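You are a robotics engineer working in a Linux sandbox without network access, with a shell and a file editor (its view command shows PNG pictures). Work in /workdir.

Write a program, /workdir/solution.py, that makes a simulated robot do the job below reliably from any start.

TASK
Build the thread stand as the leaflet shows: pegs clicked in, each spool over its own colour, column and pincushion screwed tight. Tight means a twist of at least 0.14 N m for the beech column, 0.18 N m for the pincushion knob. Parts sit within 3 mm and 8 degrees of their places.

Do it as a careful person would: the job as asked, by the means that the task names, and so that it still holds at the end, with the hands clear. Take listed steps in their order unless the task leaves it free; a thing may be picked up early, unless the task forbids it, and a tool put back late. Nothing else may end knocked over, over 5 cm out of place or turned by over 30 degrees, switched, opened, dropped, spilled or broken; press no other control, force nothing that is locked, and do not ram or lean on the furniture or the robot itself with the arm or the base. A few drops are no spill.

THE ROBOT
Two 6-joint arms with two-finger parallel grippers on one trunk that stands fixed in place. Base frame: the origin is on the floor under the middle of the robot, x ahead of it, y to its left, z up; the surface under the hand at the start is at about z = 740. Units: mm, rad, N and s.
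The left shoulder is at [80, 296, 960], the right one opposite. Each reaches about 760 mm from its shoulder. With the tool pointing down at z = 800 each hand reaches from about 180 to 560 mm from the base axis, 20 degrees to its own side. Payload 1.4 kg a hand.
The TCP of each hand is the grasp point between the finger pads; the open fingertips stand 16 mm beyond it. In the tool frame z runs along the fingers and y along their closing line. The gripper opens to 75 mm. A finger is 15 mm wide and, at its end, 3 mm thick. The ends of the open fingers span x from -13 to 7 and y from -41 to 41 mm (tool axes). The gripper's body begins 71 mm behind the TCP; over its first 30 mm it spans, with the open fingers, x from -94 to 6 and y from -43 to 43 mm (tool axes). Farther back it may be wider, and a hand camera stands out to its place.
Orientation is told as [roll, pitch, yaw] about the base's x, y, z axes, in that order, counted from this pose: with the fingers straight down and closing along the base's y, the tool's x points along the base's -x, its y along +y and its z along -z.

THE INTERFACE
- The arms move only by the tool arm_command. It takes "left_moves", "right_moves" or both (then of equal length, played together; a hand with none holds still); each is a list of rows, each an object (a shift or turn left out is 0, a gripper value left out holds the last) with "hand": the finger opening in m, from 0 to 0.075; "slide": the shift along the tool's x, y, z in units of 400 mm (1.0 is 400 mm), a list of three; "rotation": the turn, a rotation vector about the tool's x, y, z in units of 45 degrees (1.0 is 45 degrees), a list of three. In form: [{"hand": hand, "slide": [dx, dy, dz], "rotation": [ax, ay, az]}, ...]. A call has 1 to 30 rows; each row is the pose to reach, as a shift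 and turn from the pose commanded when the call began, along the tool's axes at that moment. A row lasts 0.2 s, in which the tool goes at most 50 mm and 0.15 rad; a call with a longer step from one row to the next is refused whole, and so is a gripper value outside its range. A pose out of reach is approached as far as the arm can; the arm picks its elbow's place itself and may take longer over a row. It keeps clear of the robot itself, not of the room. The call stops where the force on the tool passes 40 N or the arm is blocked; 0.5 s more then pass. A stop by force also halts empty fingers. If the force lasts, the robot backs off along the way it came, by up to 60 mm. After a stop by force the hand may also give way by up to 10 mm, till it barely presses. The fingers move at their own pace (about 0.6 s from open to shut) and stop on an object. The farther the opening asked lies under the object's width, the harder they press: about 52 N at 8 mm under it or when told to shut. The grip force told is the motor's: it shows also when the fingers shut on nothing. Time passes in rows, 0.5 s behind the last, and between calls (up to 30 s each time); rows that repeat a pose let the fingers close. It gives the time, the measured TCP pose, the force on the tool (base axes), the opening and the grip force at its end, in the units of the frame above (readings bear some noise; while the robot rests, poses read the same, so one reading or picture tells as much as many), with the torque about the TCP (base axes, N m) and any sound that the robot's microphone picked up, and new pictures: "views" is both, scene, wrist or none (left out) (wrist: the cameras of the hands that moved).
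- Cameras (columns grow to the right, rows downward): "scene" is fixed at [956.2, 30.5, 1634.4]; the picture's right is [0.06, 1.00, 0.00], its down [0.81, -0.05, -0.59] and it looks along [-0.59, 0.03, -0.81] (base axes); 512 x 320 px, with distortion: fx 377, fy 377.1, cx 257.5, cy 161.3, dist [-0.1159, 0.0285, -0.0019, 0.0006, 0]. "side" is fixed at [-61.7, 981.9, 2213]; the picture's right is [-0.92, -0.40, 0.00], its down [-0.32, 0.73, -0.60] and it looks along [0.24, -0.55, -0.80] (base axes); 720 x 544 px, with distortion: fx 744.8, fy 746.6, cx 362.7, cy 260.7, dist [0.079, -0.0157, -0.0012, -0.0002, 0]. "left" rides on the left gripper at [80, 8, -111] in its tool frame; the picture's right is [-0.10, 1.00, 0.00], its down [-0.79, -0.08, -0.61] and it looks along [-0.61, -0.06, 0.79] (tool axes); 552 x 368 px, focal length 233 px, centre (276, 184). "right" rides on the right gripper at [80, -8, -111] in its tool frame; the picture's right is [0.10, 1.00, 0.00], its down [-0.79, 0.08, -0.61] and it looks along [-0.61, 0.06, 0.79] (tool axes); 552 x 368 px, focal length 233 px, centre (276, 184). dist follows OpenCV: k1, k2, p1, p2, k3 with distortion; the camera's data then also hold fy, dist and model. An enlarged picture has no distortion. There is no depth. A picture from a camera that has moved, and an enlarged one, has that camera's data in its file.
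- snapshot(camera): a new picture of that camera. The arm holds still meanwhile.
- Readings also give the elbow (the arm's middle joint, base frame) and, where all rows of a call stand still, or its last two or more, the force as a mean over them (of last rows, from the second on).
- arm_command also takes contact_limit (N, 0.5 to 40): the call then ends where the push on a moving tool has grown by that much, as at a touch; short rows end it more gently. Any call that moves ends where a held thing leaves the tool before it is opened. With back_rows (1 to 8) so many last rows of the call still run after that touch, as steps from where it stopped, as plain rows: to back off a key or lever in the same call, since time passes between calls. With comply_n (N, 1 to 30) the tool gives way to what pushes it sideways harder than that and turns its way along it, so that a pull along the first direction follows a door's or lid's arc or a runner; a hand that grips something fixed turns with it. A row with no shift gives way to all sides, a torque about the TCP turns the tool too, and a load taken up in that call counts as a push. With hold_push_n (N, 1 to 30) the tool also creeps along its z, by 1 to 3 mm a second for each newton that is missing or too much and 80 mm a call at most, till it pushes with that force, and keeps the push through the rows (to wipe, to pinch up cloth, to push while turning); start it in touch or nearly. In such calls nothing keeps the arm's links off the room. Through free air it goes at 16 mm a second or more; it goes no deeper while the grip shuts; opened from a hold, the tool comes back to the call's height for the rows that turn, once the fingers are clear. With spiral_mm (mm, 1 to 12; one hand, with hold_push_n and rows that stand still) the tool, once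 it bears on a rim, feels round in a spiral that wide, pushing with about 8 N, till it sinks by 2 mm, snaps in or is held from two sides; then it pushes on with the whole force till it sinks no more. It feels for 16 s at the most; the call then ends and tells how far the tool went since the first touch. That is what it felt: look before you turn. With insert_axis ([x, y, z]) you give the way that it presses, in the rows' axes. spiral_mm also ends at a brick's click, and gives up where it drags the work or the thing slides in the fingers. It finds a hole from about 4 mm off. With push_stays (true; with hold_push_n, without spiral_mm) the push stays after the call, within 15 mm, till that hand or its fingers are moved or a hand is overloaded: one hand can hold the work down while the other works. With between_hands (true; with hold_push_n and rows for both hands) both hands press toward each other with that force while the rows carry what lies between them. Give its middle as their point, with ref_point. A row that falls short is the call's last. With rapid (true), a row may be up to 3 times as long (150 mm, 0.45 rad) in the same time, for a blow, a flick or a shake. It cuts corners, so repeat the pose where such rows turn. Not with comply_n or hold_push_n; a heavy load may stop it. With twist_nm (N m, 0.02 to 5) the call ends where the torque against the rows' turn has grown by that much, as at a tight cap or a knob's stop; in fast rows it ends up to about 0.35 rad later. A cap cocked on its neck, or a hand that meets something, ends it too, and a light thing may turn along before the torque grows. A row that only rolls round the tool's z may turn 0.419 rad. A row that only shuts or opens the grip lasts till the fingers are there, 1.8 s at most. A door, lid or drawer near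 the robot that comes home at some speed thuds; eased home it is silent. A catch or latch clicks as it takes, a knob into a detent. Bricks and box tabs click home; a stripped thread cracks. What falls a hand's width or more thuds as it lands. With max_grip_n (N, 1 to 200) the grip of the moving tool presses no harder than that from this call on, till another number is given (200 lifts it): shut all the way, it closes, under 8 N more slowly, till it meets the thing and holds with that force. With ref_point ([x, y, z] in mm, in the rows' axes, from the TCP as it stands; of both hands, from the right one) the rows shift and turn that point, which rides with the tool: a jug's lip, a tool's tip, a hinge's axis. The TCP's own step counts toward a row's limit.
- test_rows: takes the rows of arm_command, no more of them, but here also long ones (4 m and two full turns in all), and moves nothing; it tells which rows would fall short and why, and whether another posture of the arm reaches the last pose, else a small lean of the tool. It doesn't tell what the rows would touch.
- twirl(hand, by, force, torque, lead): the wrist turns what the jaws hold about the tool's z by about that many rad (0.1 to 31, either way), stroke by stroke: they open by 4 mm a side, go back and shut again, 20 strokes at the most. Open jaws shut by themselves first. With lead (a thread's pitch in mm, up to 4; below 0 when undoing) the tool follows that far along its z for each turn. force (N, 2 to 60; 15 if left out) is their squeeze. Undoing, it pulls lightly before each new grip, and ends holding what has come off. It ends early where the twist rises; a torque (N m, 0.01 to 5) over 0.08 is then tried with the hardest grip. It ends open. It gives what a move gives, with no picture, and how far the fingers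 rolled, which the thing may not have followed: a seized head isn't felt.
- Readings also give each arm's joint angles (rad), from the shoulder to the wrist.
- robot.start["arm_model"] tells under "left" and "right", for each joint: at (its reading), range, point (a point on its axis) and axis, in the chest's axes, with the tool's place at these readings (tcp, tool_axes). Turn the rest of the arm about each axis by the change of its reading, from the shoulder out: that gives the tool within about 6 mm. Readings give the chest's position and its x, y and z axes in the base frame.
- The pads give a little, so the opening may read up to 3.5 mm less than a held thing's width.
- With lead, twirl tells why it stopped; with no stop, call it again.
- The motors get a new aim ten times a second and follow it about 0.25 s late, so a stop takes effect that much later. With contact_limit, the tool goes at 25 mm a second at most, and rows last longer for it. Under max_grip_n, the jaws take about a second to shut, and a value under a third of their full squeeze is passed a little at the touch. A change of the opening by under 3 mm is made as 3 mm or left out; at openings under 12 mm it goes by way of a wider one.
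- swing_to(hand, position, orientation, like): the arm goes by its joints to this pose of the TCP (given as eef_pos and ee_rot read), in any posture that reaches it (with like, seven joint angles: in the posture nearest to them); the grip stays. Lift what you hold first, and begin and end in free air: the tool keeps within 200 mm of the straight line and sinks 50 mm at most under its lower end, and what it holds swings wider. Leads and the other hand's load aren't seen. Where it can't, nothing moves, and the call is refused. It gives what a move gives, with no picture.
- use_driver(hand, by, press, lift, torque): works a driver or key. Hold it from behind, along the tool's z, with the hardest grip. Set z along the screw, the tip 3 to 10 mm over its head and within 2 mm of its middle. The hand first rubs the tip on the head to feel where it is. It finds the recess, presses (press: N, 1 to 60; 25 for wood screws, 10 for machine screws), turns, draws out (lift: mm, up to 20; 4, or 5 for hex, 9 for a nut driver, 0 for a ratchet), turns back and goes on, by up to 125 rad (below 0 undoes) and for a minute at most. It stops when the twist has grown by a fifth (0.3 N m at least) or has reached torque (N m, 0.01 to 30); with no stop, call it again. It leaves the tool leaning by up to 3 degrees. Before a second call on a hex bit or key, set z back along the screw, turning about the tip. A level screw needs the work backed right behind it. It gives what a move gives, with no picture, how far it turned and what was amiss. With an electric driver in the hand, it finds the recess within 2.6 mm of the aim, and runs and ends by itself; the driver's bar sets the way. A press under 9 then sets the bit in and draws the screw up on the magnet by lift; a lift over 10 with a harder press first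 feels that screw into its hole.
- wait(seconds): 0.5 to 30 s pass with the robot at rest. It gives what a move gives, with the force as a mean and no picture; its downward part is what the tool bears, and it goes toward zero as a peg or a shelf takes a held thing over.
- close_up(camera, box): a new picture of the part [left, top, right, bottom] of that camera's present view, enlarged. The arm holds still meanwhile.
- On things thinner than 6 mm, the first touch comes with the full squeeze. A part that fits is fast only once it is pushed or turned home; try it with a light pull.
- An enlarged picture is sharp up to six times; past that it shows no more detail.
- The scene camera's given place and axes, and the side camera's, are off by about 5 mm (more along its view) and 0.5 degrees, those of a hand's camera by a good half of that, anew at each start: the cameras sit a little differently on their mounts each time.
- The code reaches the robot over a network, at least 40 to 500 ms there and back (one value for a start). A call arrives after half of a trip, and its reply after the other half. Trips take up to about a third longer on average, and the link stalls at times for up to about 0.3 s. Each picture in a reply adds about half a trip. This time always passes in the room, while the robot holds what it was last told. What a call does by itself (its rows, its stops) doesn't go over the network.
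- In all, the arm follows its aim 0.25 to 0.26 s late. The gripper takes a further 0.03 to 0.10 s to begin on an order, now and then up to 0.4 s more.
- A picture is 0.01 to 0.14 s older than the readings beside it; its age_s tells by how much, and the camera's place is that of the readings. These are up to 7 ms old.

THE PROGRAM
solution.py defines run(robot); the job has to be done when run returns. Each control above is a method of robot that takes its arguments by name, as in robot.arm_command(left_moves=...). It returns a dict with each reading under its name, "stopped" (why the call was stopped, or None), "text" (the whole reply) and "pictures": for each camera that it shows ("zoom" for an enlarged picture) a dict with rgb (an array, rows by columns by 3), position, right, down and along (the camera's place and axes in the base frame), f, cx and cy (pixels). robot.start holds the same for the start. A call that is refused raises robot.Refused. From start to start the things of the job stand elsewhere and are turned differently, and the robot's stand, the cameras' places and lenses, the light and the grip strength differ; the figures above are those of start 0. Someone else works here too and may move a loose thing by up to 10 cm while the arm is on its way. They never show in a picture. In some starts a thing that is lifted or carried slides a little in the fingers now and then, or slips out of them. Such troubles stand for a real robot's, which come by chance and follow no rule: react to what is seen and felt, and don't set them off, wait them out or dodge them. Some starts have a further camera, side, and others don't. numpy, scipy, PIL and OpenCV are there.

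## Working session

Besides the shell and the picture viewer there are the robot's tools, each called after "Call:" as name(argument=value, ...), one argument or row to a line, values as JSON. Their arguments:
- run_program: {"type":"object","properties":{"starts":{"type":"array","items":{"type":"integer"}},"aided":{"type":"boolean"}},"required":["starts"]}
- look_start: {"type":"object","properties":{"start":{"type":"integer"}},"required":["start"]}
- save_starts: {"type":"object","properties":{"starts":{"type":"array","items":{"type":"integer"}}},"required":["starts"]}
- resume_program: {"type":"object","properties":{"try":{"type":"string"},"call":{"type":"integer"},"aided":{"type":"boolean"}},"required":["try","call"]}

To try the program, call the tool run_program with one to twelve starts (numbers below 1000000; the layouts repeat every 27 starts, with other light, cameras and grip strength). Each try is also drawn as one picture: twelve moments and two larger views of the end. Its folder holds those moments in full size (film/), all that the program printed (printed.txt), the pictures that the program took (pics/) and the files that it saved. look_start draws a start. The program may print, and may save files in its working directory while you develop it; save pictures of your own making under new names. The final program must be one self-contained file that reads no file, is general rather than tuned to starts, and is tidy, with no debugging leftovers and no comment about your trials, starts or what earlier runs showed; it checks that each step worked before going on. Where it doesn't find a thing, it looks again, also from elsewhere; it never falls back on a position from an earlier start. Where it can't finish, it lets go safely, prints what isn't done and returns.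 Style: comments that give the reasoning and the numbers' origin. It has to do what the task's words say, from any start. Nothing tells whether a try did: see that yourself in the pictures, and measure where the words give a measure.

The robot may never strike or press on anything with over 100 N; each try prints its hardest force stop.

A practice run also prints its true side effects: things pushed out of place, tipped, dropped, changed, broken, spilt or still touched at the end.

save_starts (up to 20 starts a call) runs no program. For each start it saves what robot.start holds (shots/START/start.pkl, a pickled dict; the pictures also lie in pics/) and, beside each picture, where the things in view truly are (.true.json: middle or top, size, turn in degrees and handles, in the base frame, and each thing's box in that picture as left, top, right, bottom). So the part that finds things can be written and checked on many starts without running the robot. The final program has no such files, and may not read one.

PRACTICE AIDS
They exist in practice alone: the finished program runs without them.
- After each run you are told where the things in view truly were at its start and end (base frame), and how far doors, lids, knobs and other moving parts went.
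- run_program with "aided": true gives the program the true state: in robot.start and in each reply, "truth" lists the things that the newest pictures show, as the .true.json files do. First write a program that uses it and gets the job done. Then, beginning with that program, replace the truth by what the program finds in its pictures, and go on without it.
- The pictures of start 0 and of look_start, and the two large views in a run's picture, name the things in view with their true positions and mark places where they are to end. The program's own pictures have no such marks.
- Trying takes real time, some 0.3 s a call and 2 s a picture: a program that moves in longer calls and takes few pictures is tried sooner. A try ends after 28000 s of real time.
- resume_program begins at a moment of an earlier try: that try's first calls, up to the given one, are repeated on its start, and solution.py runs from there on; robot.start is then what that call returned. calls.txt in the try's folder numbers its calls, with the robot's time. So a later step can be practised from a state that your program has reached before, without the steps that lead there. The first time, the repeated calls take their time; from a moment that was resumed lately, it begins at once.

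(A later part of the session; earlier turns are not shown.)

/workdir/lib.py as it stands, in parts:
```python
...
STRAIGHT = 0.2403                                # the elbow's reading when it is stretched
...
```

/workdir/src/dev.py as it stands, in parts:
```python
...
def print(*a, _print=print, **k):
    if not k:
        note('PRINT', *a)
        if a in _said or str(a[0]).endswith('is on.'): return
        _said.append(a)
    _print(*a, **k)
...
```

```bash
cd /workdir && cat > k2.py <<'EOF'
import sys, glob, numpy as np
from lib import *
d, side = 'runs/' + sys.argv[1], sys.argv[2]
print([l.split()[0] for l in open(d + '/texts.txt') if 'swing_to' in l])
grp = []
def flush():
    if grp:
        R = np.array(grp); print('call %4d n %2d bend %.2f head %.2f pitch %.2f yaw %.2f roll %.2f  drift %5.1f  Frad %5.1f Ftan %5.1f Fz %5.1f' % (R[0, 0], len(R), *R[:, 1:].mean(0)), np.round(R[:10, 7]).astype(int))
    grp.clear()
for l in open(d + '/plays.txt'):
    p = l.split('|'); h = p[0].split()
    if h[1] != side: continue
    if h[3] == 'travel': flush()
    if h[2] not in ('kick', 'relax'): continue
    q = np.array(h[5:], float) / 1e3; c = np.array(p[1].split(), float); m = np.array(p[2].split(), float); F = np.array(p[3].split(), float)
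    rad = np.array([np.cos(q[0]), np.sin(q[0]), 0]); tan = np.cross(Z, rad)
    grp.append((int(h[0]), q[2] - STRAIGHT, q[0], q[3], q[4], q[5], m[2], F @ rad, F @ tan, F[2]))
flush()
EOF
python3 k2.py 031_start27 r; python3 k2.py 031_start27 l;  python3 k2.py 031_start45 r
```

```text
['1', '3', '653']
call  479 n  3 bend 1.98 head 0.16 pitch -0.23 yaw 0.02 roll 0.04  drift  -0.1  Frad  -0.9 Ftan   0.2 Fz   0.4 [-3  0  0]
call  492 n 10 bend 0.64 head 0.62 pitch 0.73 yaw 0.43 roll 0.59  drift   3.7  Frad   4.7 Ftan  -0.1 Fz   0.6 [ 3  8  7  6  5  4  6  6  5 -2]
call  548 n  1 bend 1.01 head 0.13 pitch 0.65 yaw 0.01 roll 0.06  drift  -0.2  Frad   0.2 Ftan   0.8 Fz   0.3 [0]
call  559 n  5 bend 0.51 head 0.89 pitch 1.06 yaw -0.03 roll -0.08  drift   0.6  Frad   2.7 Ftan  -0.1 Fz   0.6 [ 3 -3  6  8 -2]
call  577 n  1 bend 2.04 head 0.37 pitch 0.21 yaw -0.00 roll 0.03  drift   0.6  Frad   2.4 Ftan   1.1 Fz  -0.4 [2]
call  588 n 14 bend 0.67 head 0.66 pitch 1.00 yaw -0.00 roll -0.01  drift   0.1  Frad   0.3 Ftan  -0.0 Fz   0.0 [ 0 -6 -2  0  2  2 -1  9  0 -3]
call  621 n  1 bend 0.99 head 0.01 pitch 0.66 yaw -0.02 roll 0.01  drift   0.1  Frad   2.4 Ftan   0.2 Fz   1.2 [2]
call  632 n  4 bend 1.04 head 0.79 pitch 0.81 yaw -0.04 roll -0.08  drift   0.1  Frad   0.8 Ftan  -0.0 Fz   0.2 [-1  3 -1  2]
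call  722 n  5 bend 2.04 head -0.08 pitch -0.08 yaw -0.03 roll -0.05  drift  -0.2  Frad   1.1 Ftan   1.2 Fz  -1.7 [ 0 -1  0  3  2]
call  741 n 33 bend 0.77 head 0.66 pitch 0.88 yaw 0.30 roll 0.64  drift   6.7  Frad   7.5 Ftan  -0.2 Fz   1.3 [ 1 10 10 10 13  7 10  9  6  9]
call  817 n 33 bend 0.77 head 0.77 pitch 0.90 yaw -0.35 roll -0.66  drift  17.2  Frad   8.6 Ftan   0.5 Fz   1.1 [ 7  7  3  7 12  6 10  5  9  4]
call  881 n 33 bend 1.03 head 0.74 pitch 0.68 yaw -0.09 roll -0.12  drift   8.6  Frad   7.3 Ftan   0.2 Fz   1.1 [10 11  9  2  7  9  8  5  9 10]
call  957 n  8 bend 0.45 head 0.64 pitch 1.23 yaw 0.44 roll 1.08  drift  18.0  Frad  10.7 Ftan  -0.7 Fz   2.1 [15  6  4  6 10 12 14 19]
['1', '3', '653']
call   86 n  9 bend 0.83 head 0.27 pitch 0.84 yaw 0.00 roll 0.05  drift  -0.4  Frad  -2.2 Ftan   0.1 Fz  -0.8 [-8 -3 -9 -3 -4  7  0 -1  0]
call  108 n  2 bend 1.56 head 0.37 pitch 0.19 yaw -0.27 roll 0.06  drift  -0.1  Frad   1.8 Ftan  -1.1 Fz   1.2 [1 3]
call  116 n  2 bend 1.09 head 0.62 pitch 0.92 yaw -0.86 roll 1.43  drift  -0.1  Frad  -2.9 Ftan  -0.6 Fz   0.3 [-3 -3]
call  125 n  3 bend 1.00 head 0.27 pitch 0.93 yaw -0.11 roll -0.58  drift   0.1  Frad   0.8 Ftan  -0.8 Fz   0.4 [2 1 0]
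call  139 n  7 bend 1.02 head -0.50 pitch 0.96 yaw -0.04 roll -0.07  drift   0.2  Frad  -0.3 Ftan   0.1 Fz  -0.3 [ 1  0 -1  0  3 -6  0]
call  153 n 28 bend 1.03 head -0.50 pitch 1.09 yaw -0.05 roll -0.32  drift   0.4  Frad   1.2 Ftan   0.0 Fz   0.5 [ 0  1  4  3 -2  4  2  1  2  0]
call  263 n  1 bend 1.89 head 0.17 pitch 0.49 yaw 0.00 roll 0.03  drift   0.8  Frad   0.7 Ftan  -0.0 Fz   0.6 [1]
call  272 n 34 bend 0.57 head -0.44 pitch 1.13 yaw -0.01 roll 0.04  drift   4.6  Frad   4.1 Ftan   0.0 Fz   0.4 [ 7  4  9  1  6  6  0  6 11 13]
call  366 n  1 bend 1.26 head 0.02 pitch 0.92 yaw -0.01 roll -0.05  drift   0.5  Frad   3.6 Ftan   0.3 Fz   0.1 [4]
call  375 n  3 bend 1.34 head -0.39 pitch 0.94 yaw -0.01 roll 1.12  drift   2.0  Frad   4.9 Ftan   0.4 Fz   0.2 [4 4 7]
call  391 n  1 bend 1.89 head -0.12 pitch 0.50 yaw -0.02 roll -0.05  drift   0.3  Frad   1.5 Ftan   0.5 Fz   0.8 [1]
call  400 n  3 bend 0.53 head -0.58 pitch 1.17 yaw 0.01 roll 0.08  drift   1.1  Frad   0.6 Ftan   0.6 Fz   0.3 [-9  7  5]
call  416 n  2 bend 1.18 head 0.25 pitch 0.95 yaw -0.01 roll -0.06  drift   0.6  Frad   1.7 Ftan  -0.5 Fz  -0.1 [0 3]
call  426 n  9 bend 0.96 head -0.28 pitch 1.11 yaw -0.01 roll 1.02  drift   0.3  Frad   3.9 Ftan   0.2 Fz   0.1 [-1  1  4  4  4  5  2  9  6]
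call  448 n  2 bend 1.57 head 0.42 pitch 0.79 yaw -0.00 roll -0.06  drift   0.4  Frad  -0.2 Ftan   0.6 Fz   0.4 [-1  0]
call  459 n  4 bend 0.96 head -0.69 pitch 1.12 yaw -0.00 roll -0.67  drift   0.1  Frad  -2.6 Ftan  -0.4 Fz   0.2 [-1 -3 -5 -2]
call  521 n  1 bend 0.59 head -0.87 pitch 0.68 yaw 0.02 roll 0.08  drift   3.4  Frad   4.1 Ftan   0.1 Fz  -0.3 [4]
call  532 n  5 bend 1.58 head -0.35 pitch 0.42 yaw -0.04 roll -0.04  drift  -0.0  Frad   0.1 Ftan  -0.2 Fz  -0.3 [ 2  0 -2  2 -2]
call  648 n  2 bend 1.15 head 0.02 pitch 0.58 yaw -0.01 roll 0.02  drift  -0.4  Frad   0.6 Ftan  -0.4 Fz   0.5 [ 2 -1]
call  654 n  2 bend 0.77 head -0.04 pitch 1.12 yaw -0.05 roll -0.07  drift   0.1  Frad   0.8 Ftan  -0.0 Fz   0.1 [1 1]
call  667 n  4 bend 1.14 head 0.01 pitch 0.59 yaw -0.04 roll -0.06  drift   0.1  Frad  -0.4 Ftan  -0.0 Fz   0.1 [-2  1  0  0]
call  682 n  1 bend 1.04 head -0.54 pitch 1.10 yaw 0.32 roll 1.27  drift   1.1  Frad  -1.1 Ftan  -0.1 Fz  -0.4 [-1]
call  693 n  2 bend 0.82 head -0.86 pitch 0.74 yaw -0.03 roll 0.01  drift  -0.1  Frad   4.4 Ftan   0.2 Fz   0.2 [3 5]
call  705 n  3 bend 1.13 head -0.45 pitch 0.96 yaw 0.25 roll 0.81  drift  -0.4  Frad  -3.7 Ftan   0.5 Fz  -0.7 [-4 -4 -4]
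['1', '3', '527']
call  439 n  1 bend 1.35 head 0.05 pitch 0.29 yaw -0.01 roll -0.03  drift  -0.2  Frad   0.1 Ftan  -0.6 Fz  -0.3 [0]
call  451 n  4 bend 1.00 head 0.91 pitch 0.64 yaw -0.05 roll -0.11  drift   0.4  Frad   1.7 Ftan   0.4 Fz   0.2 [3 0 0 5]
call  498 n  1 bend 1.27 head 0.35 pitch 0.52 yaw 0.01 roll 0.01  drift   0.0  Frad   0.7 Ftan   0.4 Fz  -0.7 [1]
call  509 n  2 bend 0.92 head 0.76 pitch 0.83 yaw 0.03 roll 0.03  drift   0.3  Frad  -0.0 Ftan  -0.4 Fz  -0.3 [-2  2]
call  601 n  2 bend 1.89 head 0.07 pitch -0.00 yaw -0.06 roll -0.09  drift   0.1  Frad   0.6 Ftan   0.2 Fz  -0.5 [1 0]
call  606 n  4 bend 1.47 head 0.50 pitch 0.47 yaw -0.25 roll -0.48  drift   0.1  Frad  -0.6 Ftan  -0.0 Fz  -0.5 [-2  0 -1  1]
call  622 n  1 bend 1.63 head 0.46 pitch 0.10 yaw -0.04 roll -0.07  drift  -0.3  Frad  -1.2 Ftan  -0.5 Fz   1.5 [-1]
call  633 n 26 bend 0.54 head 0.68 pitch 0.98 yaw 0.33 roll 0.59  drift  -5.6  Frad  -7.4 Ftan   0.3 Fz  -2.3 [ -5  -3  -9  -3  -6  -3  -7 -12  -6  -7]
call  697 n  6 bend 0.77 head 0.74 pitch 0.77 yaw -0.04 roll -0.09  drift  -0.4  Frad  -5.1 Ftan  -0.1 Fz  -1.7 [ -4  -6  -4  -1 -13  -3]
call  716 n  2 bend 0.81 head 0.20 pitch 0.52 yaw -0.09 roll -0.16  drift   0.7  Frad  -0.1 Ftan   0.0 Fz  -0.3 [ 0 -1]
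call  728 n  9 bend 0.87 head 0.85 pitch 0.76 yaw -0.02 roll -0.05  drift  -0.0  Frad  -7.1 Ftan  -0.1 Fz  -2.0 [ -4  -2  -9  -7  -2 -10 -12 -11  -8]
call  767 n  3 bend 0.98 head 0.07 pitch 0.42 yaw 0.00 roll 0.04  drift  -0.3  Frad   0.5 Ftan  -0.5 Fz  -1.0 [0 0 1]
call  778 n  5 bend 0.66 head 0.78 pitch 0.84 yaw 0.09 roll 0.14  drift  -0.7  Frad  -8.8 Ftan   0.3 Fz  -2.4 [-11 -10  -5  -5 -12]
```

```bash
cd /workdir && grep -n "^65[0-4] " runs/031_start27/texts.txt | cut -c1-300; grep -n "^52[5-8] " runs/031_start45/texts.txt | cut -c1-300; head -4 runs/031_start45/texts.txt | cut -c1-400; python3 vw.py 031_start27 275 278 313 319 325 344; cat src/p4_vision.py
```

```text
650:650 2346.2 arm_command [11] t=1275.4 None | 
651:651 2347.3 close_up [] t=None None | 
652:652 2353.5 arm_command [30] t=1279.1 stopped in row 13 (left hand): the held thing left the tool; the commanded pose is now the measured one | stopped in row 13 (left hand): the held thing left the tool; the commanded pose is now the measured one
653:653 2354.4 swing_to [] t=1280.0 None | 
654:654 2355.4 arm_command [2] t=1281.1 None | 
525:525 2009.1 close_up [] t=None None | 
526:526 2012.3 arm_command [30] t=1024.1 stopped in row 6 (left hand): the held thing left the tool; the commanded pose is now the measured one | stopped in row 6 (left hand): the held thing left the tool; the commanded pose is now the measured one
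527:527 2013.0 swing_to [] t=1024.9 None | 
528:528 2013.8 arm_command [2] t=1026.0 None | 
1 0.8 swing_to [] t=0.8 None | 
2 5.5 arm_command [24] t=6.2 None | 
3 7.1 swing_to [] t=7.1 None | 
4 11.5 arm_command [23] t=12.3 None | 
(368, 552, 3)


# ---------------------------------------------------------------------------------------- seeing

class Sighting:
    """A fitted pose with its covariance, and the share of the model's edges that the picture bears out."""

    def __init__(self, pose, covariance, support, coverage):
        self.pose, self.covariance, self.support, self.coverage = pose, covariance, support, coverage
        self.quality = support * min(1.0, coverage / 0.85)


class View:
    """A picture of a hand camera, with the arm's state when it was taken."""

    def __init__(self, arm, rgb, focal, centre):
        self.arm, self.rgb, self.focal, self.centre = arm, rgb, focal, centre
        self.q, self.faces = arm.q, hand_faces(arm.opening)
        self.size = np.array(rgb.shape[1::-1])
        # Edges are weighed against the brightness round them; the 25 keeps the grain in the darks down.
        self.image = self.colours = cv2.GaussianBlur(rgb.astype(np.float32) + 25, (0, 0), 0.8)
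        self.grain = None
        self.refresh()

    @classmethod
    def take(cls, arm, points):
        """An enlarged picture that just holds these points of the room."""
        local = carry(inv(arm.tool() @ arm.true_lens(arm.errors)), points)
        pixels = np.clip(local[:, :2] / np.maximum(local[:, 2:], 1) * arm.focal + arm.centre, 0, arm.size)
        half = arm.size / 2 * np.clip((np.ptp(pixels, axis=0) / arm.size).max(), 1 / 6, 1)   # sharp up to six times
        middle = np.clip((pixels.min(0) + pixels.max(0)) / 2, half, arm.size - half)
        box = np.round(np.r_[middle - half, middle + half]).astype(int).tolist()
        picture = arm.robot.close_up(camera=arm.side, box=box)["pictures"]["zoom"]
        return cls(arm, np.asarray(picture["rgb"]), picture["f"], np.array([picture["cx"], picture["cy"]]))

    def refresh(self):
        """Places the camera by the calibration as it now stands."""
        self.tool = self.arm.tool(self.q)
        self.camera = self.tool @ self.arm.true_lens(self.arm.errors)
        self.eye = self.camera[:3, 3]

    def reduced(self, point, pixels_per_mm):
        """The same view, no finer than so many pixels to a millimetre at a point."""
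        scale = pixels_per_mm * norm(point - self.eye) / self.focal
        if scale > 0.9:
            return self
        view = copy(self)
        view.image = cv2.GaussianBlur(cv2.resize(self.image, None, fx=scale, fy=scale, interpolation=cv2.INTER_AREA), (0, 0), 0.7)
        view.size, view.grain = np.array(view.image.shape[1::-1]), None
        view.focal, view.centre = self.focal * scale, self.centre * scale
        return view

    def suited(self, kind, pose, facing=0.77):
        """The view and the shape to fit a loose part by.

        A bobbin on its side mirrors the table in its steel. So unless it faces the camera with a
        flange, its thread is fitted alone, in a picture of pinkness.
        """
        ray = pose[:3, 3] - self.eye
        if kind is not BOBBIN or abs(pose[2, 2]) > 0.4 or abs(pose[:3, 2] @ ray) > facing * norm(ray):
            return self, kind.shape
        pinkness = np.log(self.image) @ np.float32([1, -2, 1]) - np.float32(self.arm.cast.sum())
        view = copy(self)
        view.image, view.grain = np.exp(2 * np.clip(np.dstack([pinkness] * 3), 0.02, 0.45)), None
        return view, THREAD

    def project(self, points):
        local = (points - self.eye) @ self.camera[:3, :3]
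        return local[..., :2] / np.maximum(local[..., 2:], 1) * self.focal + self.centre - 0.5

    def sample(self, image, pixels, border=cv2.BORDER_REPLICATE):
        flat = pixels.astype(np.float32).reshape(len(pixels), -1, 2)
        return cv2.remap(image, flat, None, cv2.INTER_LINEAR, borderMode=border).reshape(*pixels.shape[:-1], -1)

    def shows(self, points, solids=None):
        """Which points lie in the picture, and neither behind the hand nor behind the cylinders."""
        pixels = self.project(points)
        seen = (pixels > 3).all(1) & (pixels < self.size - 4).all(1)
        to_tool = inv(self.tool)
        seen &= ~behind_hand(carry(to_tool, points), carry(to_tool, self.eye[None])[0], self.faces)
        return seen if solids is None else seen & ~blocked(points, self.eye, solids)

    def hue(self, points, solids):
        """The colour at those of the points that show, as logarithms of red and blue over green; or None."""
        points = points[self.shows(points, solids)]
        if len(points) < 3:
            return None
        red, green, blue = np.log(self.sample(self.colours, self.project(points))).T
        return np.median([red - green, blue - green], axis=1) - self.arm.cast

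    def band_hue(self, kind, pose, solids):
        """The colour of a part's thread or velvet; None if it has none, or none shows."""
        if not kind.band:
            return None
        radius, bottom, top = kind.band
        eye = carry(inv(pose), self.eye[None])[0]
        angles, heights = grid(np.arctan2(eye[1], eye[0]) + span(0.75, 0.25), np.linspace(bottom, top, 5)).T
        points = np.c_[radius * np.cos(angles), radius * np.sin(angles), heights]
        return self.hue(carry(pose, points[~blocked(points, eye, kind.shape.solids)]), solids)

    def outline(self, shape, pose, spacing):
        """The edge points of a shape that it doesn't hide itself, in its axes, with their normals in the picture."""
        eye = carry(inv(pose), self.eye[None])[0]
        points, directions = shape.edges(eye, spacing * norm(eye) / self.focal)
        keep = ~blocked(points, eye, shape.solids[["d" not in marks for marks in shape.marks]])
        points, directions = points[keep], directions[keep]
        along = self.project(carry(pose, points + 0.05 * directions)) - self.project(carry(pose, points))
        return points, along[:, ::-1] * (1, -1) / (norm(along, axis=1)[:, None] + 1e-12)

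    def edges_across(self, pixels, normals, reach):
        """The edges that cross each normal within reach pixels: how far out, and how clear (0 to 1)."""
        steps = np.arange(-reach - 2, reach + 3.0)
        lines = pixels[:, None] + steps[:, None] * normals[:, None]
        sideways = (normals[:, ::-1] * (1, -1))[:, None]
        profile = sum(self.sample(self.image, lines + offset * sideways) for offset in (-2, 0, 2)) / 3
        slope = (profile[:, 2:] - profile[:, :-2]) / 2 / profile.mean(1, keepdims=True)
        grey = slope.mean(2)
        # Changes of hue count double: shadows change the brightness alone.
        strength = np.sqrt(grey ** 2 + 4 * ((slope - grey[..., None]) ** 2).mean(2))
        before, peak, after = strength[:, :-2], strength[:, 1:-1], strength[:, 2:]
        offsets = steps[2:-2] + np.clip(0.5 * (before - after) / np.minimum(before - 2 * peak + after, -1e-9), -0.5, 0.5)
        return offsets, ((peak > before) & (peak >= after)) * peak ** 2 / (peak ** 2 + 0.03 ** 2)

    def fit(self, shape, pose, spreads, solids=None, reaches=(6, 3, 3), expected=None):
        """Moves a shape from a first pose onto the picture's edges.

        spreads (a covariance of shift and turn) says how far it may stray from the expected pose.
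        """
        expected = pose if expected is None else expected
        prior = inv(spreads)
        for reach in reaches:
            points, normals = self.outline(shape, pose, 5.0)
            seen = self.shows(carry(pose, points), solids)
            if seen.sum() < 12:
                return Sighting(pose, spreads, 0.0, 0.0)
            points, normals = points[seen], normals[seen]
            pixels = self.project(carry(pose, points))
            offsets, clarity = self.edges_across(pixels, normals, reach)
            rows = np.arange(len(points))
            # Each point follows the clearest edge near it, and "near" narrows from round to round.
            for near in np.geomspace(0.6 * reach, max(0.2 * reach, 0.6), 5):
                places = carry(pose, points)
                errors = offsets - ((self.project(places) - pixels) * normals).sum(1)[:, None]
                weights = clarity * np.exp(-0.5 * (errors / near) ** 2)
                best = weights.argmax(1)
                weights, errors = weights[rows, best], errors[rows, best]
                local = (places - self.eye) @ self.camera[:3, :3]
                pull = np.c_[normals, -(normals * local[:, :2]).sum(1) / local[:, 2]] * self.focal / local[:, 2:]
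                pull = pull @ self.camera[:3, :3].T
                slope = np.c_[pull, np.cross(places - pose[:3, 3], pull)]
                weighted = slope.T * weights / 4                     # neighbouring points err alike
                covariance = inv(weighted @ slope + prior)
                pose = displaced(pose, covariance @ (weighted @ errors - prior @ difference(pose, expected)))
        return Sighting(pose, covariance, weights.mean(), seen.mean())

    def scan(self, shape, pose, offsets, solids=None):
        """How well the picture's edges run along a shape's outline (up to 0.5), for each shift of its pose."""
        if self.grain is None:
            smooth = cv2.GaussianBlur(np.log(self.image), (0, 0), 1.0)
            across, down = (cv2.Sobel(smooth, -1, *order) / 8 for order in ((1, 0), (0, 1)))
            across, down = (2 * slope - slope.mean(2, keepdims=True) for slope in (across, down))
            xx, xy, yy = (across * across).mean(2), (across * down).mean(2), (down * down).mean(2)
            self.grain = cv2.GaussianBlur(np.dstack([xx - yy, 2 * xy]) / (xx + yy + 0.015 ** 2)[..., None], (0, 0), 1.2)
        points, normals = self.outline(shape, pose, 5.0)
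        points = carry(pose, points)
        seen = self.shows(points, solids)
        if seen.sum() <= 0.3 * len(seen):
            return np.zeros(len(offsets))
        pick = np.flatnonzero(seen)[::seen.sum() // 150 + 1]
        doubled = np.c_[normals[pick, 0] ** 2 - normals[pick, 1] ** 2, 2 * normals[pick, 0] * normals[pick, 1]]
        grain = self.sample(self.grain, self.project(points[pick] + offsets[:, None]), cv2.BORDER_CONSTANT)
        return np.einsum("ijk,jk->i", grain, doubled) / len(pick) / 2


def reddish(hue):
    """Wood, trays and steel lie below 0 in the sum of both hues, whatever the light; pink thread above 0.25."""
    return hue is None or hue.sum(-1) > 0.13


def spread(shift_mm, turn_rad):
    """A covariance of shift and turn from spreads, given for all three axes alike or for each."""
    return np.diag(np.r_[np.broadcast_to(shift_mm, 3), np.broadcast_to(turn_rad, 3)] ** 2.0)


def peaks(scores, places, apart, count):
    """The indices of the best scores whose places lie apart."""
    scores, best = scores.copy(), []
    while len(best) < count and scores.max() > 0:
        best.append(scores.argmax())
        scores[norm(places - places[best[-1]], axis=1) < apart] = 0
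    return best


def search(view, shape, starts, offsets, spreads, solids, expected=None, tries=3):
    """The best fit of a shape among the start poses shifted by the offsets.

    The spreads count from the expected pose or, if there is none, from each pose that is tried.
    """
    # Finer than 4.5 pixels to a millimetre, a picture only adds the facets and the grain of things.
    coarse, middling, fine = (view.reduced(starts[0][:3, 3], pixels)
                              for pixels in (sharpness(shape), 1.6 * sharpness(shape), 4.5))
    scores = np.concatenate([coarse.scan(shape, start, offsets, solids) for start in starts])
    poses = (shift(offsets) @ np.array(starts)[:, None]).reshape(-1, 4, 4)
    landmarks = carry(poses, np.array([[0, 0, 0], [0, 0, shape.top]])).reshape(-1, 6)
    anchors = poses if expected is None else [expected] * len(poses)
    best, expected = Sighting(starts[0], spreads, 0.0, 0.0), anchors[0]
    for index in peaks(scores, landmarks, 5 / sharpness(shape), tries):
        rough = coarse.fit(shape, poses[index], spreads, solids, (6, 4), anchors[index])
        sighting = middling.fit(shape, rough.pose, spreads, solids, (4, 3), anchors[index])
        if sighting.support > best.support:
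            best, expected = sighting, anchors[index]
    # A flange has two edges a millimetre apart, and the fit may have settled on the wrong one.
    ray = best.pose[:3, 3] - view.eye
    starts = shift(np.vstack([np.outer((0, -0.8, 0.8), view.camera[:3, 1]), np.outer((-2, 2), ray / norm(ray))])) @ best.pose
    return max((fine.fit(shape, start, spreads, solids, (5, 3, 3), expected) for start in starts),
               key=lambda sighting: sighting.support)


def sharpness(shape):
    """Pixels to a millimetre for a search: enough for the outline, too few for the thread's texture."""
    return float(np.clip(40 / shape.radius, 0.7, 2.0))


def sweep(view, kind, attitudes, solids, count):
    """The best sightings of a kind of thing, in any of these attitudes, anywhere on the table in a view."""
    view, shape = view.suited(kind, attitudes[0], facing=1.0)
    step = 2.5 / sharpness(shape)
    # The outline is worked out once for each tile of 40 mm, and shifted about within it.
    cells = round(40 / step)
    offsets = grid(*[(np.arange(cells) - (cells - 1) / 2) * step] * 2, [0])
    tiles = grid(*(np.arange(low, high, cells * step) for low, high in WORK_AREA), [kind.foot if tilt_of(attitudes[0]) < 0.1 else TRAY - 1])
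    pixels = view.project(tiles + shape.top / 2 * Z)
    tiles = tiles[(pixels > -20).all(1) & (pixels < view.size + 20).all(1) & (gap(tiles[:, None], solids) > -25)]
    if not len(tiles):
        return []
    coarse = view.reduced(tiles.mean(0), sharpness(shape))
    starts = (shift(tiles)[:, None] @ attitudes).reshape(-1, 4, 4)
    scores = np.concatenate([coarse.scan(shape, start, offsets, solids) for start in starts])
    middles = (carry(starts, np.array([[0, 0, shape.top / 2]])) + offsets).reshape(-1, 3)
    scores[gap(middles[:, None] * (1, 1, 0) + (TRAY + 8) * Z, solids) < 0.7 * min(shape.radius, shape.top)] = 0
    sightings = []
    for index in peaks(scores, middles, 8, count):
        start = shift(offsets[index % len(offsets)]) @ starts[index // len(offsets)]
        spreads = spread((10, 10, 3), (0.03, 0.03, 0.3) if tilt_of(start) < 0.1 else 0.2)
        rough = coarse.fit(shape, start, spreads, solids, (5, 3))
        sightings.append(view.fit(shape, rough.pose, spreads, solids, (4, 3), start))
    return sightings
```

View /workdir/v/m.png

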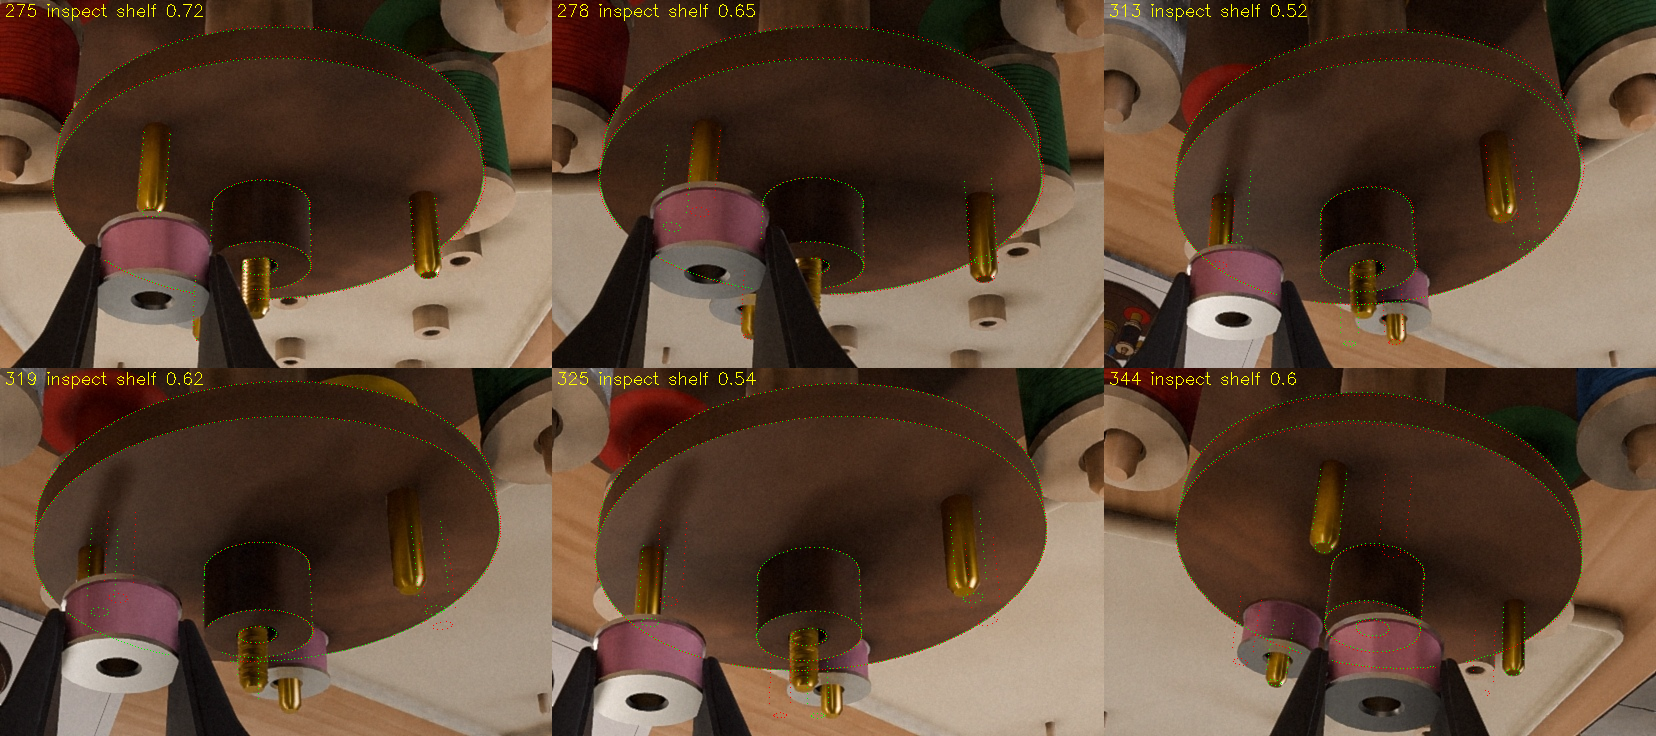

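```bash
cd /workdir; awk '/PLAN bobbin/{c++} c>=1' runs/031_start39/notes.txt | cut -c1-140 | grep -v "#[0-9]* base" | head -120
```

```text
PLAN bobbin call 576 t=1254 real 2238 [(np.float64(1.8), 'right', np.float64(0.0)), (np.float64(1.9), 'right', np.float64(0.0)), (np.float64
     #190 spot bobbin sup 0.45 cov 1.00 [ 2.4 -0.9 -0.2] [ 0.1 -1.3 -0. ] T(339 -299 750 y-127 t0)
      new slots bobbin True
   down [-1.1  1.7  0. ] [ 0.   0.4 -0.1]
     #191 spot bobbin sup 0.63 cov 1.00 [-0.4  0.7  0.9] [-0.2 -0.   0. ] T(339 -299 750 y-127 t0)
   aimed [-0.9  1.  -0.7] [ 0.   0.4 -0.2]
   shut bobbin 19.5
     #192 held bobbin sup 0.57 cov 0.69 [0.1 0.  0. ] [ 0.   0.1 -0. ] T(339 -298 780 y-126 t0)
     #193 held bobbin sup 0.34 cov 0.67 [0.4 0.  5.9] [-0.   1.8  0. ] T(345 25 887 y-7 t4)
     #195 inspect shelf sup 0.73 cov 0.92 [-0.1 -0.1  0.1] [-0.1 -0.3  0. ] T(320 -2 849 y-35 t0)
   line_up aside 3.4 tilt 0.9 height 13.0
     #196 held bobbin sup 0.35 cov 0.66 [0. 0. 0.] [ 0. -0. -0.] T(344 24 882 y-7 t4)
     #198 inspect shelf sup 0.72 cov 0.90 [ 0.  -0.1  0.1] [ 0.1  0.  -0.1] T(320 -2 849 y-35 t0)
   line_up aside 2.3 tilt 0.2 height 8.2
   aimed [ 0.4 -0.5] -0
   lowered [-1.8 -0.3 -6.1] [-1.6 -2.5  2.9]
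   slid [ 1.  -0.5 10.9] [2.4 2.7 2.8]
   coaxed [ 1.1 -0.1 10.6] [1.9 2.7 6.7]
     #201 inspect shelf sup 0.51 cov 0.91 [ 0.2 -0.7 -0. ] [-0.2  0.1 25.3] T(320 -3 849 y-35 t0)
     #202 inspect bobbin sup 0.13 cov 0.73 [-1.  -0.6  5.5] [ 0.2 -0.2  5.3] T(340 8 853 y25 t90)
   excess None
     #204 inspect shelf sup 0.52 cov 0.85 [ 0.  -0.2  0.1] [  0.3  -0.  -24.7] T(320 -3 849 y-35 t0)
     #205 inspect bobbin sup 0.09 cov 0.96 [-0.5  0.2 17.4] [ 0.1 -0.1  3. ] T(340 8 853 y25 t90)
   excess None
     #207 inspect shelf sup 0.51 cov 0.91 [-0.1 -0.2 -0. ] [0.2 0.1 0. ] T(320 -3 849 y-35 t0)
     #208 inspect bobbin sup 0.12 cov 0.63 [ 0.  -2.  -3.5] [ 0.3  0.1 -6.1] T(340 8 853 y25 t90)
   excess None
PRINT The bobbin isn't where it was expected; looking for it.
     #223 confirm bobbin sup 0.23 cov 1.00 [-5.   2.4 -4.8] [ 24.2  11.4 -91.5] T(340 8 853 y25 t90)
     #224 confirm bobbin sup 0.25 cov 1.00 [-7.3  3.  -1.1] [  30.4   -1.4 -144.3] T(340 8 853 y25 t90)
PRINT Setback: no bobbin can be found.
SETBACK no bobbin can be found call 672 t=1584 real 2795
PLAN bobbin call 673 t=1615 real 2822 [(np.float64(1.5), 'right', np.float64(0.0)), (np.float64(1.6), 'right', np.float64(0.0)), (np.float64
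     #237 spot bobbin sup 0.45 cov 1.00 [ 2.8 -1.5 -0.2] [-0.3 -1.8  0. ] T(373 -247 750 y-168 t0)
      new slots bobbin True
   down [-0.3  1.4  0.4] [-0.  -0.3 -0.2]
     #238 spot bobbin sup 0.59 cov 1.00 [-1.   0.3  0.9] [ 0.7 -0.2  0.2] T(373 -247 750 y-168 t0)
   aimed [ 0.6  1.1 -0.2] [-0.  -0.3 -0.4]
   shut bobbin 19.5
     #239 held bobbin sup 0.55 cov 0.70 [-0.  -0.  -1.6] [-0.2 -1.1 -6.6] T(372 -246 776 y-167 t0)
     #240 held bobbin sup 0.61 cov 0.72 [0.  0.  0.3] [-0.1  1.4  2.9] T(343 28 887 y156 t2)
     #242 inspect shelf sup 0.73 cov 0.91 [ 0.1 -0.1 -0. ] [ 0.2 -0.1  0. ] T(320 -3 849 y-35 t0)
   line_up aside 0.0 tilt 1.5 height 19.2
     #243 held bobbin sup 0.59 cov 0.70 [0. 0. 0.] [ 0. -0.  0.] T(341 26 873 y156 t1)
     #245 inspect shelf sup 0.73 cov 0.85 [-0.1  0.   0.1] [ 0.1 -0.1  0.1] T(320 -3 849 y-35 t0)
   line_up aside 1.0 tilt 0.4 height 5.8
   aimed [-0.2  0.5] -0
   lowered [-0.4  0.5 -0.1] [-7.4 -7.1  2.9]
   coaxed [ 1.   2.  -0.5] [-2.7 -3.2  6.7]
   MISSED (0, 0)
     #246 held bobbin sup 0.62 cov 0.70 [-0.1  0.   0.2] [-0.  -0.1 -3.2] T(340 26 877 y156 t0)
     #248 inspect shelf sup 0.74 cov 0.85 [-0.1 -0.1  0.1] [-0.1 -0.  -0.1] T(320 -3 849 y-35 t0)
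   line_up aside 2.3 tilt 0.9 height 9.5
   aimed [-0.1  0.2] -1
   lowered [ 0.4  0.9 -0.1] [-6.2 -6.8  3. ]
   coaxed [-0.1  2.4 -0.4] [-1.6 -1.5  6.6]
   MISSED (0, 0)
     #249 held bobbin sup 0.61 cov 0.71 [-0.1  0.   0.3] [0.  0.2 4.8] T(341 25 878 y157 t2)
     #251 inspect shelf sup 0.72 cov 0.87 [0.  0.1 0.2] [ 0.   0.1 -0.1] T(320 -3 849 y-35 t0)
   line_up aside 2.0 tilt 2.2 height 10.6
     #252 held bobbin sup 0.57 cov 0.70 [-0. -0.  0.] [ 0.  0. -0.] T(341 24 871 y157 t1)
     #254 inspect shelf sup 0.73 cov 0.85 [-0.1  0.1  0.2] [-0. -0. -0.] T(320 -3 849 y-35 t0)
   line_up aside 1.5 tilt 0.2 height 4.0
   aimed [ 0.1 -0.5] 0
   lowered [-0.4  1.   0.2] [-4.1 -4.5  3.5]
   coaxed [0.3 1.4 0. ] [-4.2 -4.2  5.2]
   MISSED (0, 0)
     #255 held bobbin sup 0.59 cov 0.70 [-0.1  0.  -0.1] [-0.2 -1.  -5.3] T(340 25 879 y157 t1)
     #257 inspect shelf sup 0.73 cov 0.86 [-0.1  0.1  0.1] [-0.  -0.   0.1] T(320 -3 849 y-35 t0)
   line_up aside 3.2 tilt 0.9 height 11.5
   aimed [0.  0.5] -0
     #258 held bobbin sup 0.61 cov 0.70 [0.  0.  0.3] [-0.   0.8  2.6] T(340 26 871 y157 t1)
     #260 inspect shelf sup 0.71 cov 0.84 [-0.1 -0.1  0.1] [0.1 0.1 0. ] T(320 -3 849 y-35 t0)
   line_up aside 0.8 tilt 0.9 height 4.0
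   aimed [-0.3  0.4] 0
   lowered [0.3 0.1 0.3] [-4.1 -4.1  3.3]
   coaxed [ 1.2  1.4 -0.4] [-1.8 -1.6  6.4]
   MISSED (1.5, 0)
     #261 held bobbin sup 0.62 cov 0.71 [-0.   0.   0.2] [0.  0.2 3. ] T(342 26 880 y157 t1)
     #263 inspect shelf sup 0.71 cov 0.87 [-0.1  0.2  0.2] [-0.1 -0.1 -0. ] T(320 -3 849 y-35 t0)
   line_up aside 2.2 tilt 2.3 height 12.9
     #264 held bobbin sup 0.56 cov 0.71 [-0.  0. -0.] [ 0.  0. -0.] T(341 25 871 y157 t1)
     #266 inspect shelf sup 0.72 cov 0.85 [-0.   0.1  0.1] [ 0.   0.1 -0. ] T(320 -3 849 y-35 t0)
   line_up aside 2.3 tilt 0.4 height 3.9
   aimed [0. 0.] -1
   lowered [ 0.8  1.3 -0.1] [-7.3 -6.8  2.4]
   coaxed [ 5.3  5.  -0.8] [-5.9 -6.2  3.3]
   MISSED (-1.5, 0)
     #267 held bobbin sup 0.61 cov 0.71 [-0.1  0.   0.2] [ 0.  -0.   4.3] T(346 28 879 y157 t1)
     #269 inspect shelf sup 0.71 cov 0.91 [ 0.  -0.   0.2] [-0.  -0.   1.2] T(320 -4 849 y-33 t0)
   line_up aside 4.2 tilt 1.4 height 12.6
   aimed [ 0.1 -0.4] 1
     #270 held bobbin sup 0.59 cov 0.72 [ 0.   0.1 -0.3] [-0.3 -1.4 -6.7] T(342 27 872 y158 t1)
     #272 inspect shelf sup 0.70 cov 0.85 [0.1 0.1 0.1] [-0.  0.  0.] T(320 -4 849 y-33 t0)
   line_up aside 0.9 tilt 1.4 height 6.1
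   aimed [-0.   0.5] 0
   lowered [-0.4  0.9  0.8] [-2.1 -2.4  3.6]
   coaxed [-0.2  1.1  0.5] [-3.1 -3.7  5.3]
   MISSED (0, 1.3)
     #273 held bobbin sup 0.61 cov 0.70 [-0.   0.   0.3] [-0.1  1.3  4.8] T(342 27 879 y158 t2)
     #275 inspect shelf sup 0.71 cov 0.87 [-0.1  0.1  0.1] [-0.   0.  -0.3] T(320 -4 849 y-34 t0)
   line_up aside 1.3 tilt 3.0 height 12.0
     #276 held bobbin sup 0.60 cov 0.71 [-0.1  0.   0.1] [0.  0.2 2.9] T(340 25 874 y158 t0)
     #278 inspect shelf sup 0.73 cov 0.85 [-0.1  0.1  0. ] [ 0.  -0.1 -0.1] T(320 -4 849 y-34 t0)
   line_up aside 0.4 tilt 0.3 height 6.5
   aimed [ 0.  -0.4] 0
   lowered [-0.3  0.7  0.1] [-6.8 -7.5  2.5]
   coaxed [ 1.   0.9 -0.2] [-6.2 -6.2  4.6]
   MISSED (0, -1.3)
     #279 held bobbin sup 0.60 cov 0.70 [-0.  -0.   0.1] [-0.   0.2 -3.3] T(339 24 882 y160 t1)
     #281 inspect shelf sup 0.74 cov 0.86 [-0.   0.   0.1] [-0. -0.  0.] T(320 -4 849 y-34 t0)
   line_up aside 5.5 tilt 2.2 height 14.4
     #282 held bobbin sup 0.62 cov 0.69 [-0.1  0.   0.1] [-0.   0.1 -2.4] T(339 27 874 y160 t0)
     #284 inspect shelf sup 0.73 cov 0.84 [-0.1 -0.1  0.1] [0.1 0.  0. ] T(320 -4 849 y-34 t0)
   line_up aside 1.4 tilt 0.6 height 6.3
   aimed [-0.3 -0.4] -1
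   lowered [-0.7  0.3 -0.2] [-6.  -6.5  3.8]
   coaxed [-0.   0.9 -0.6] [-1.9 -1.5  6.7]
   MISSED (3, 0)
     #285 held bobbin sup 0.59 cov 0.69 [-0.1  0.   0.2] [0.1 0.  3.8] T(337 27 881 y161 t1)
```

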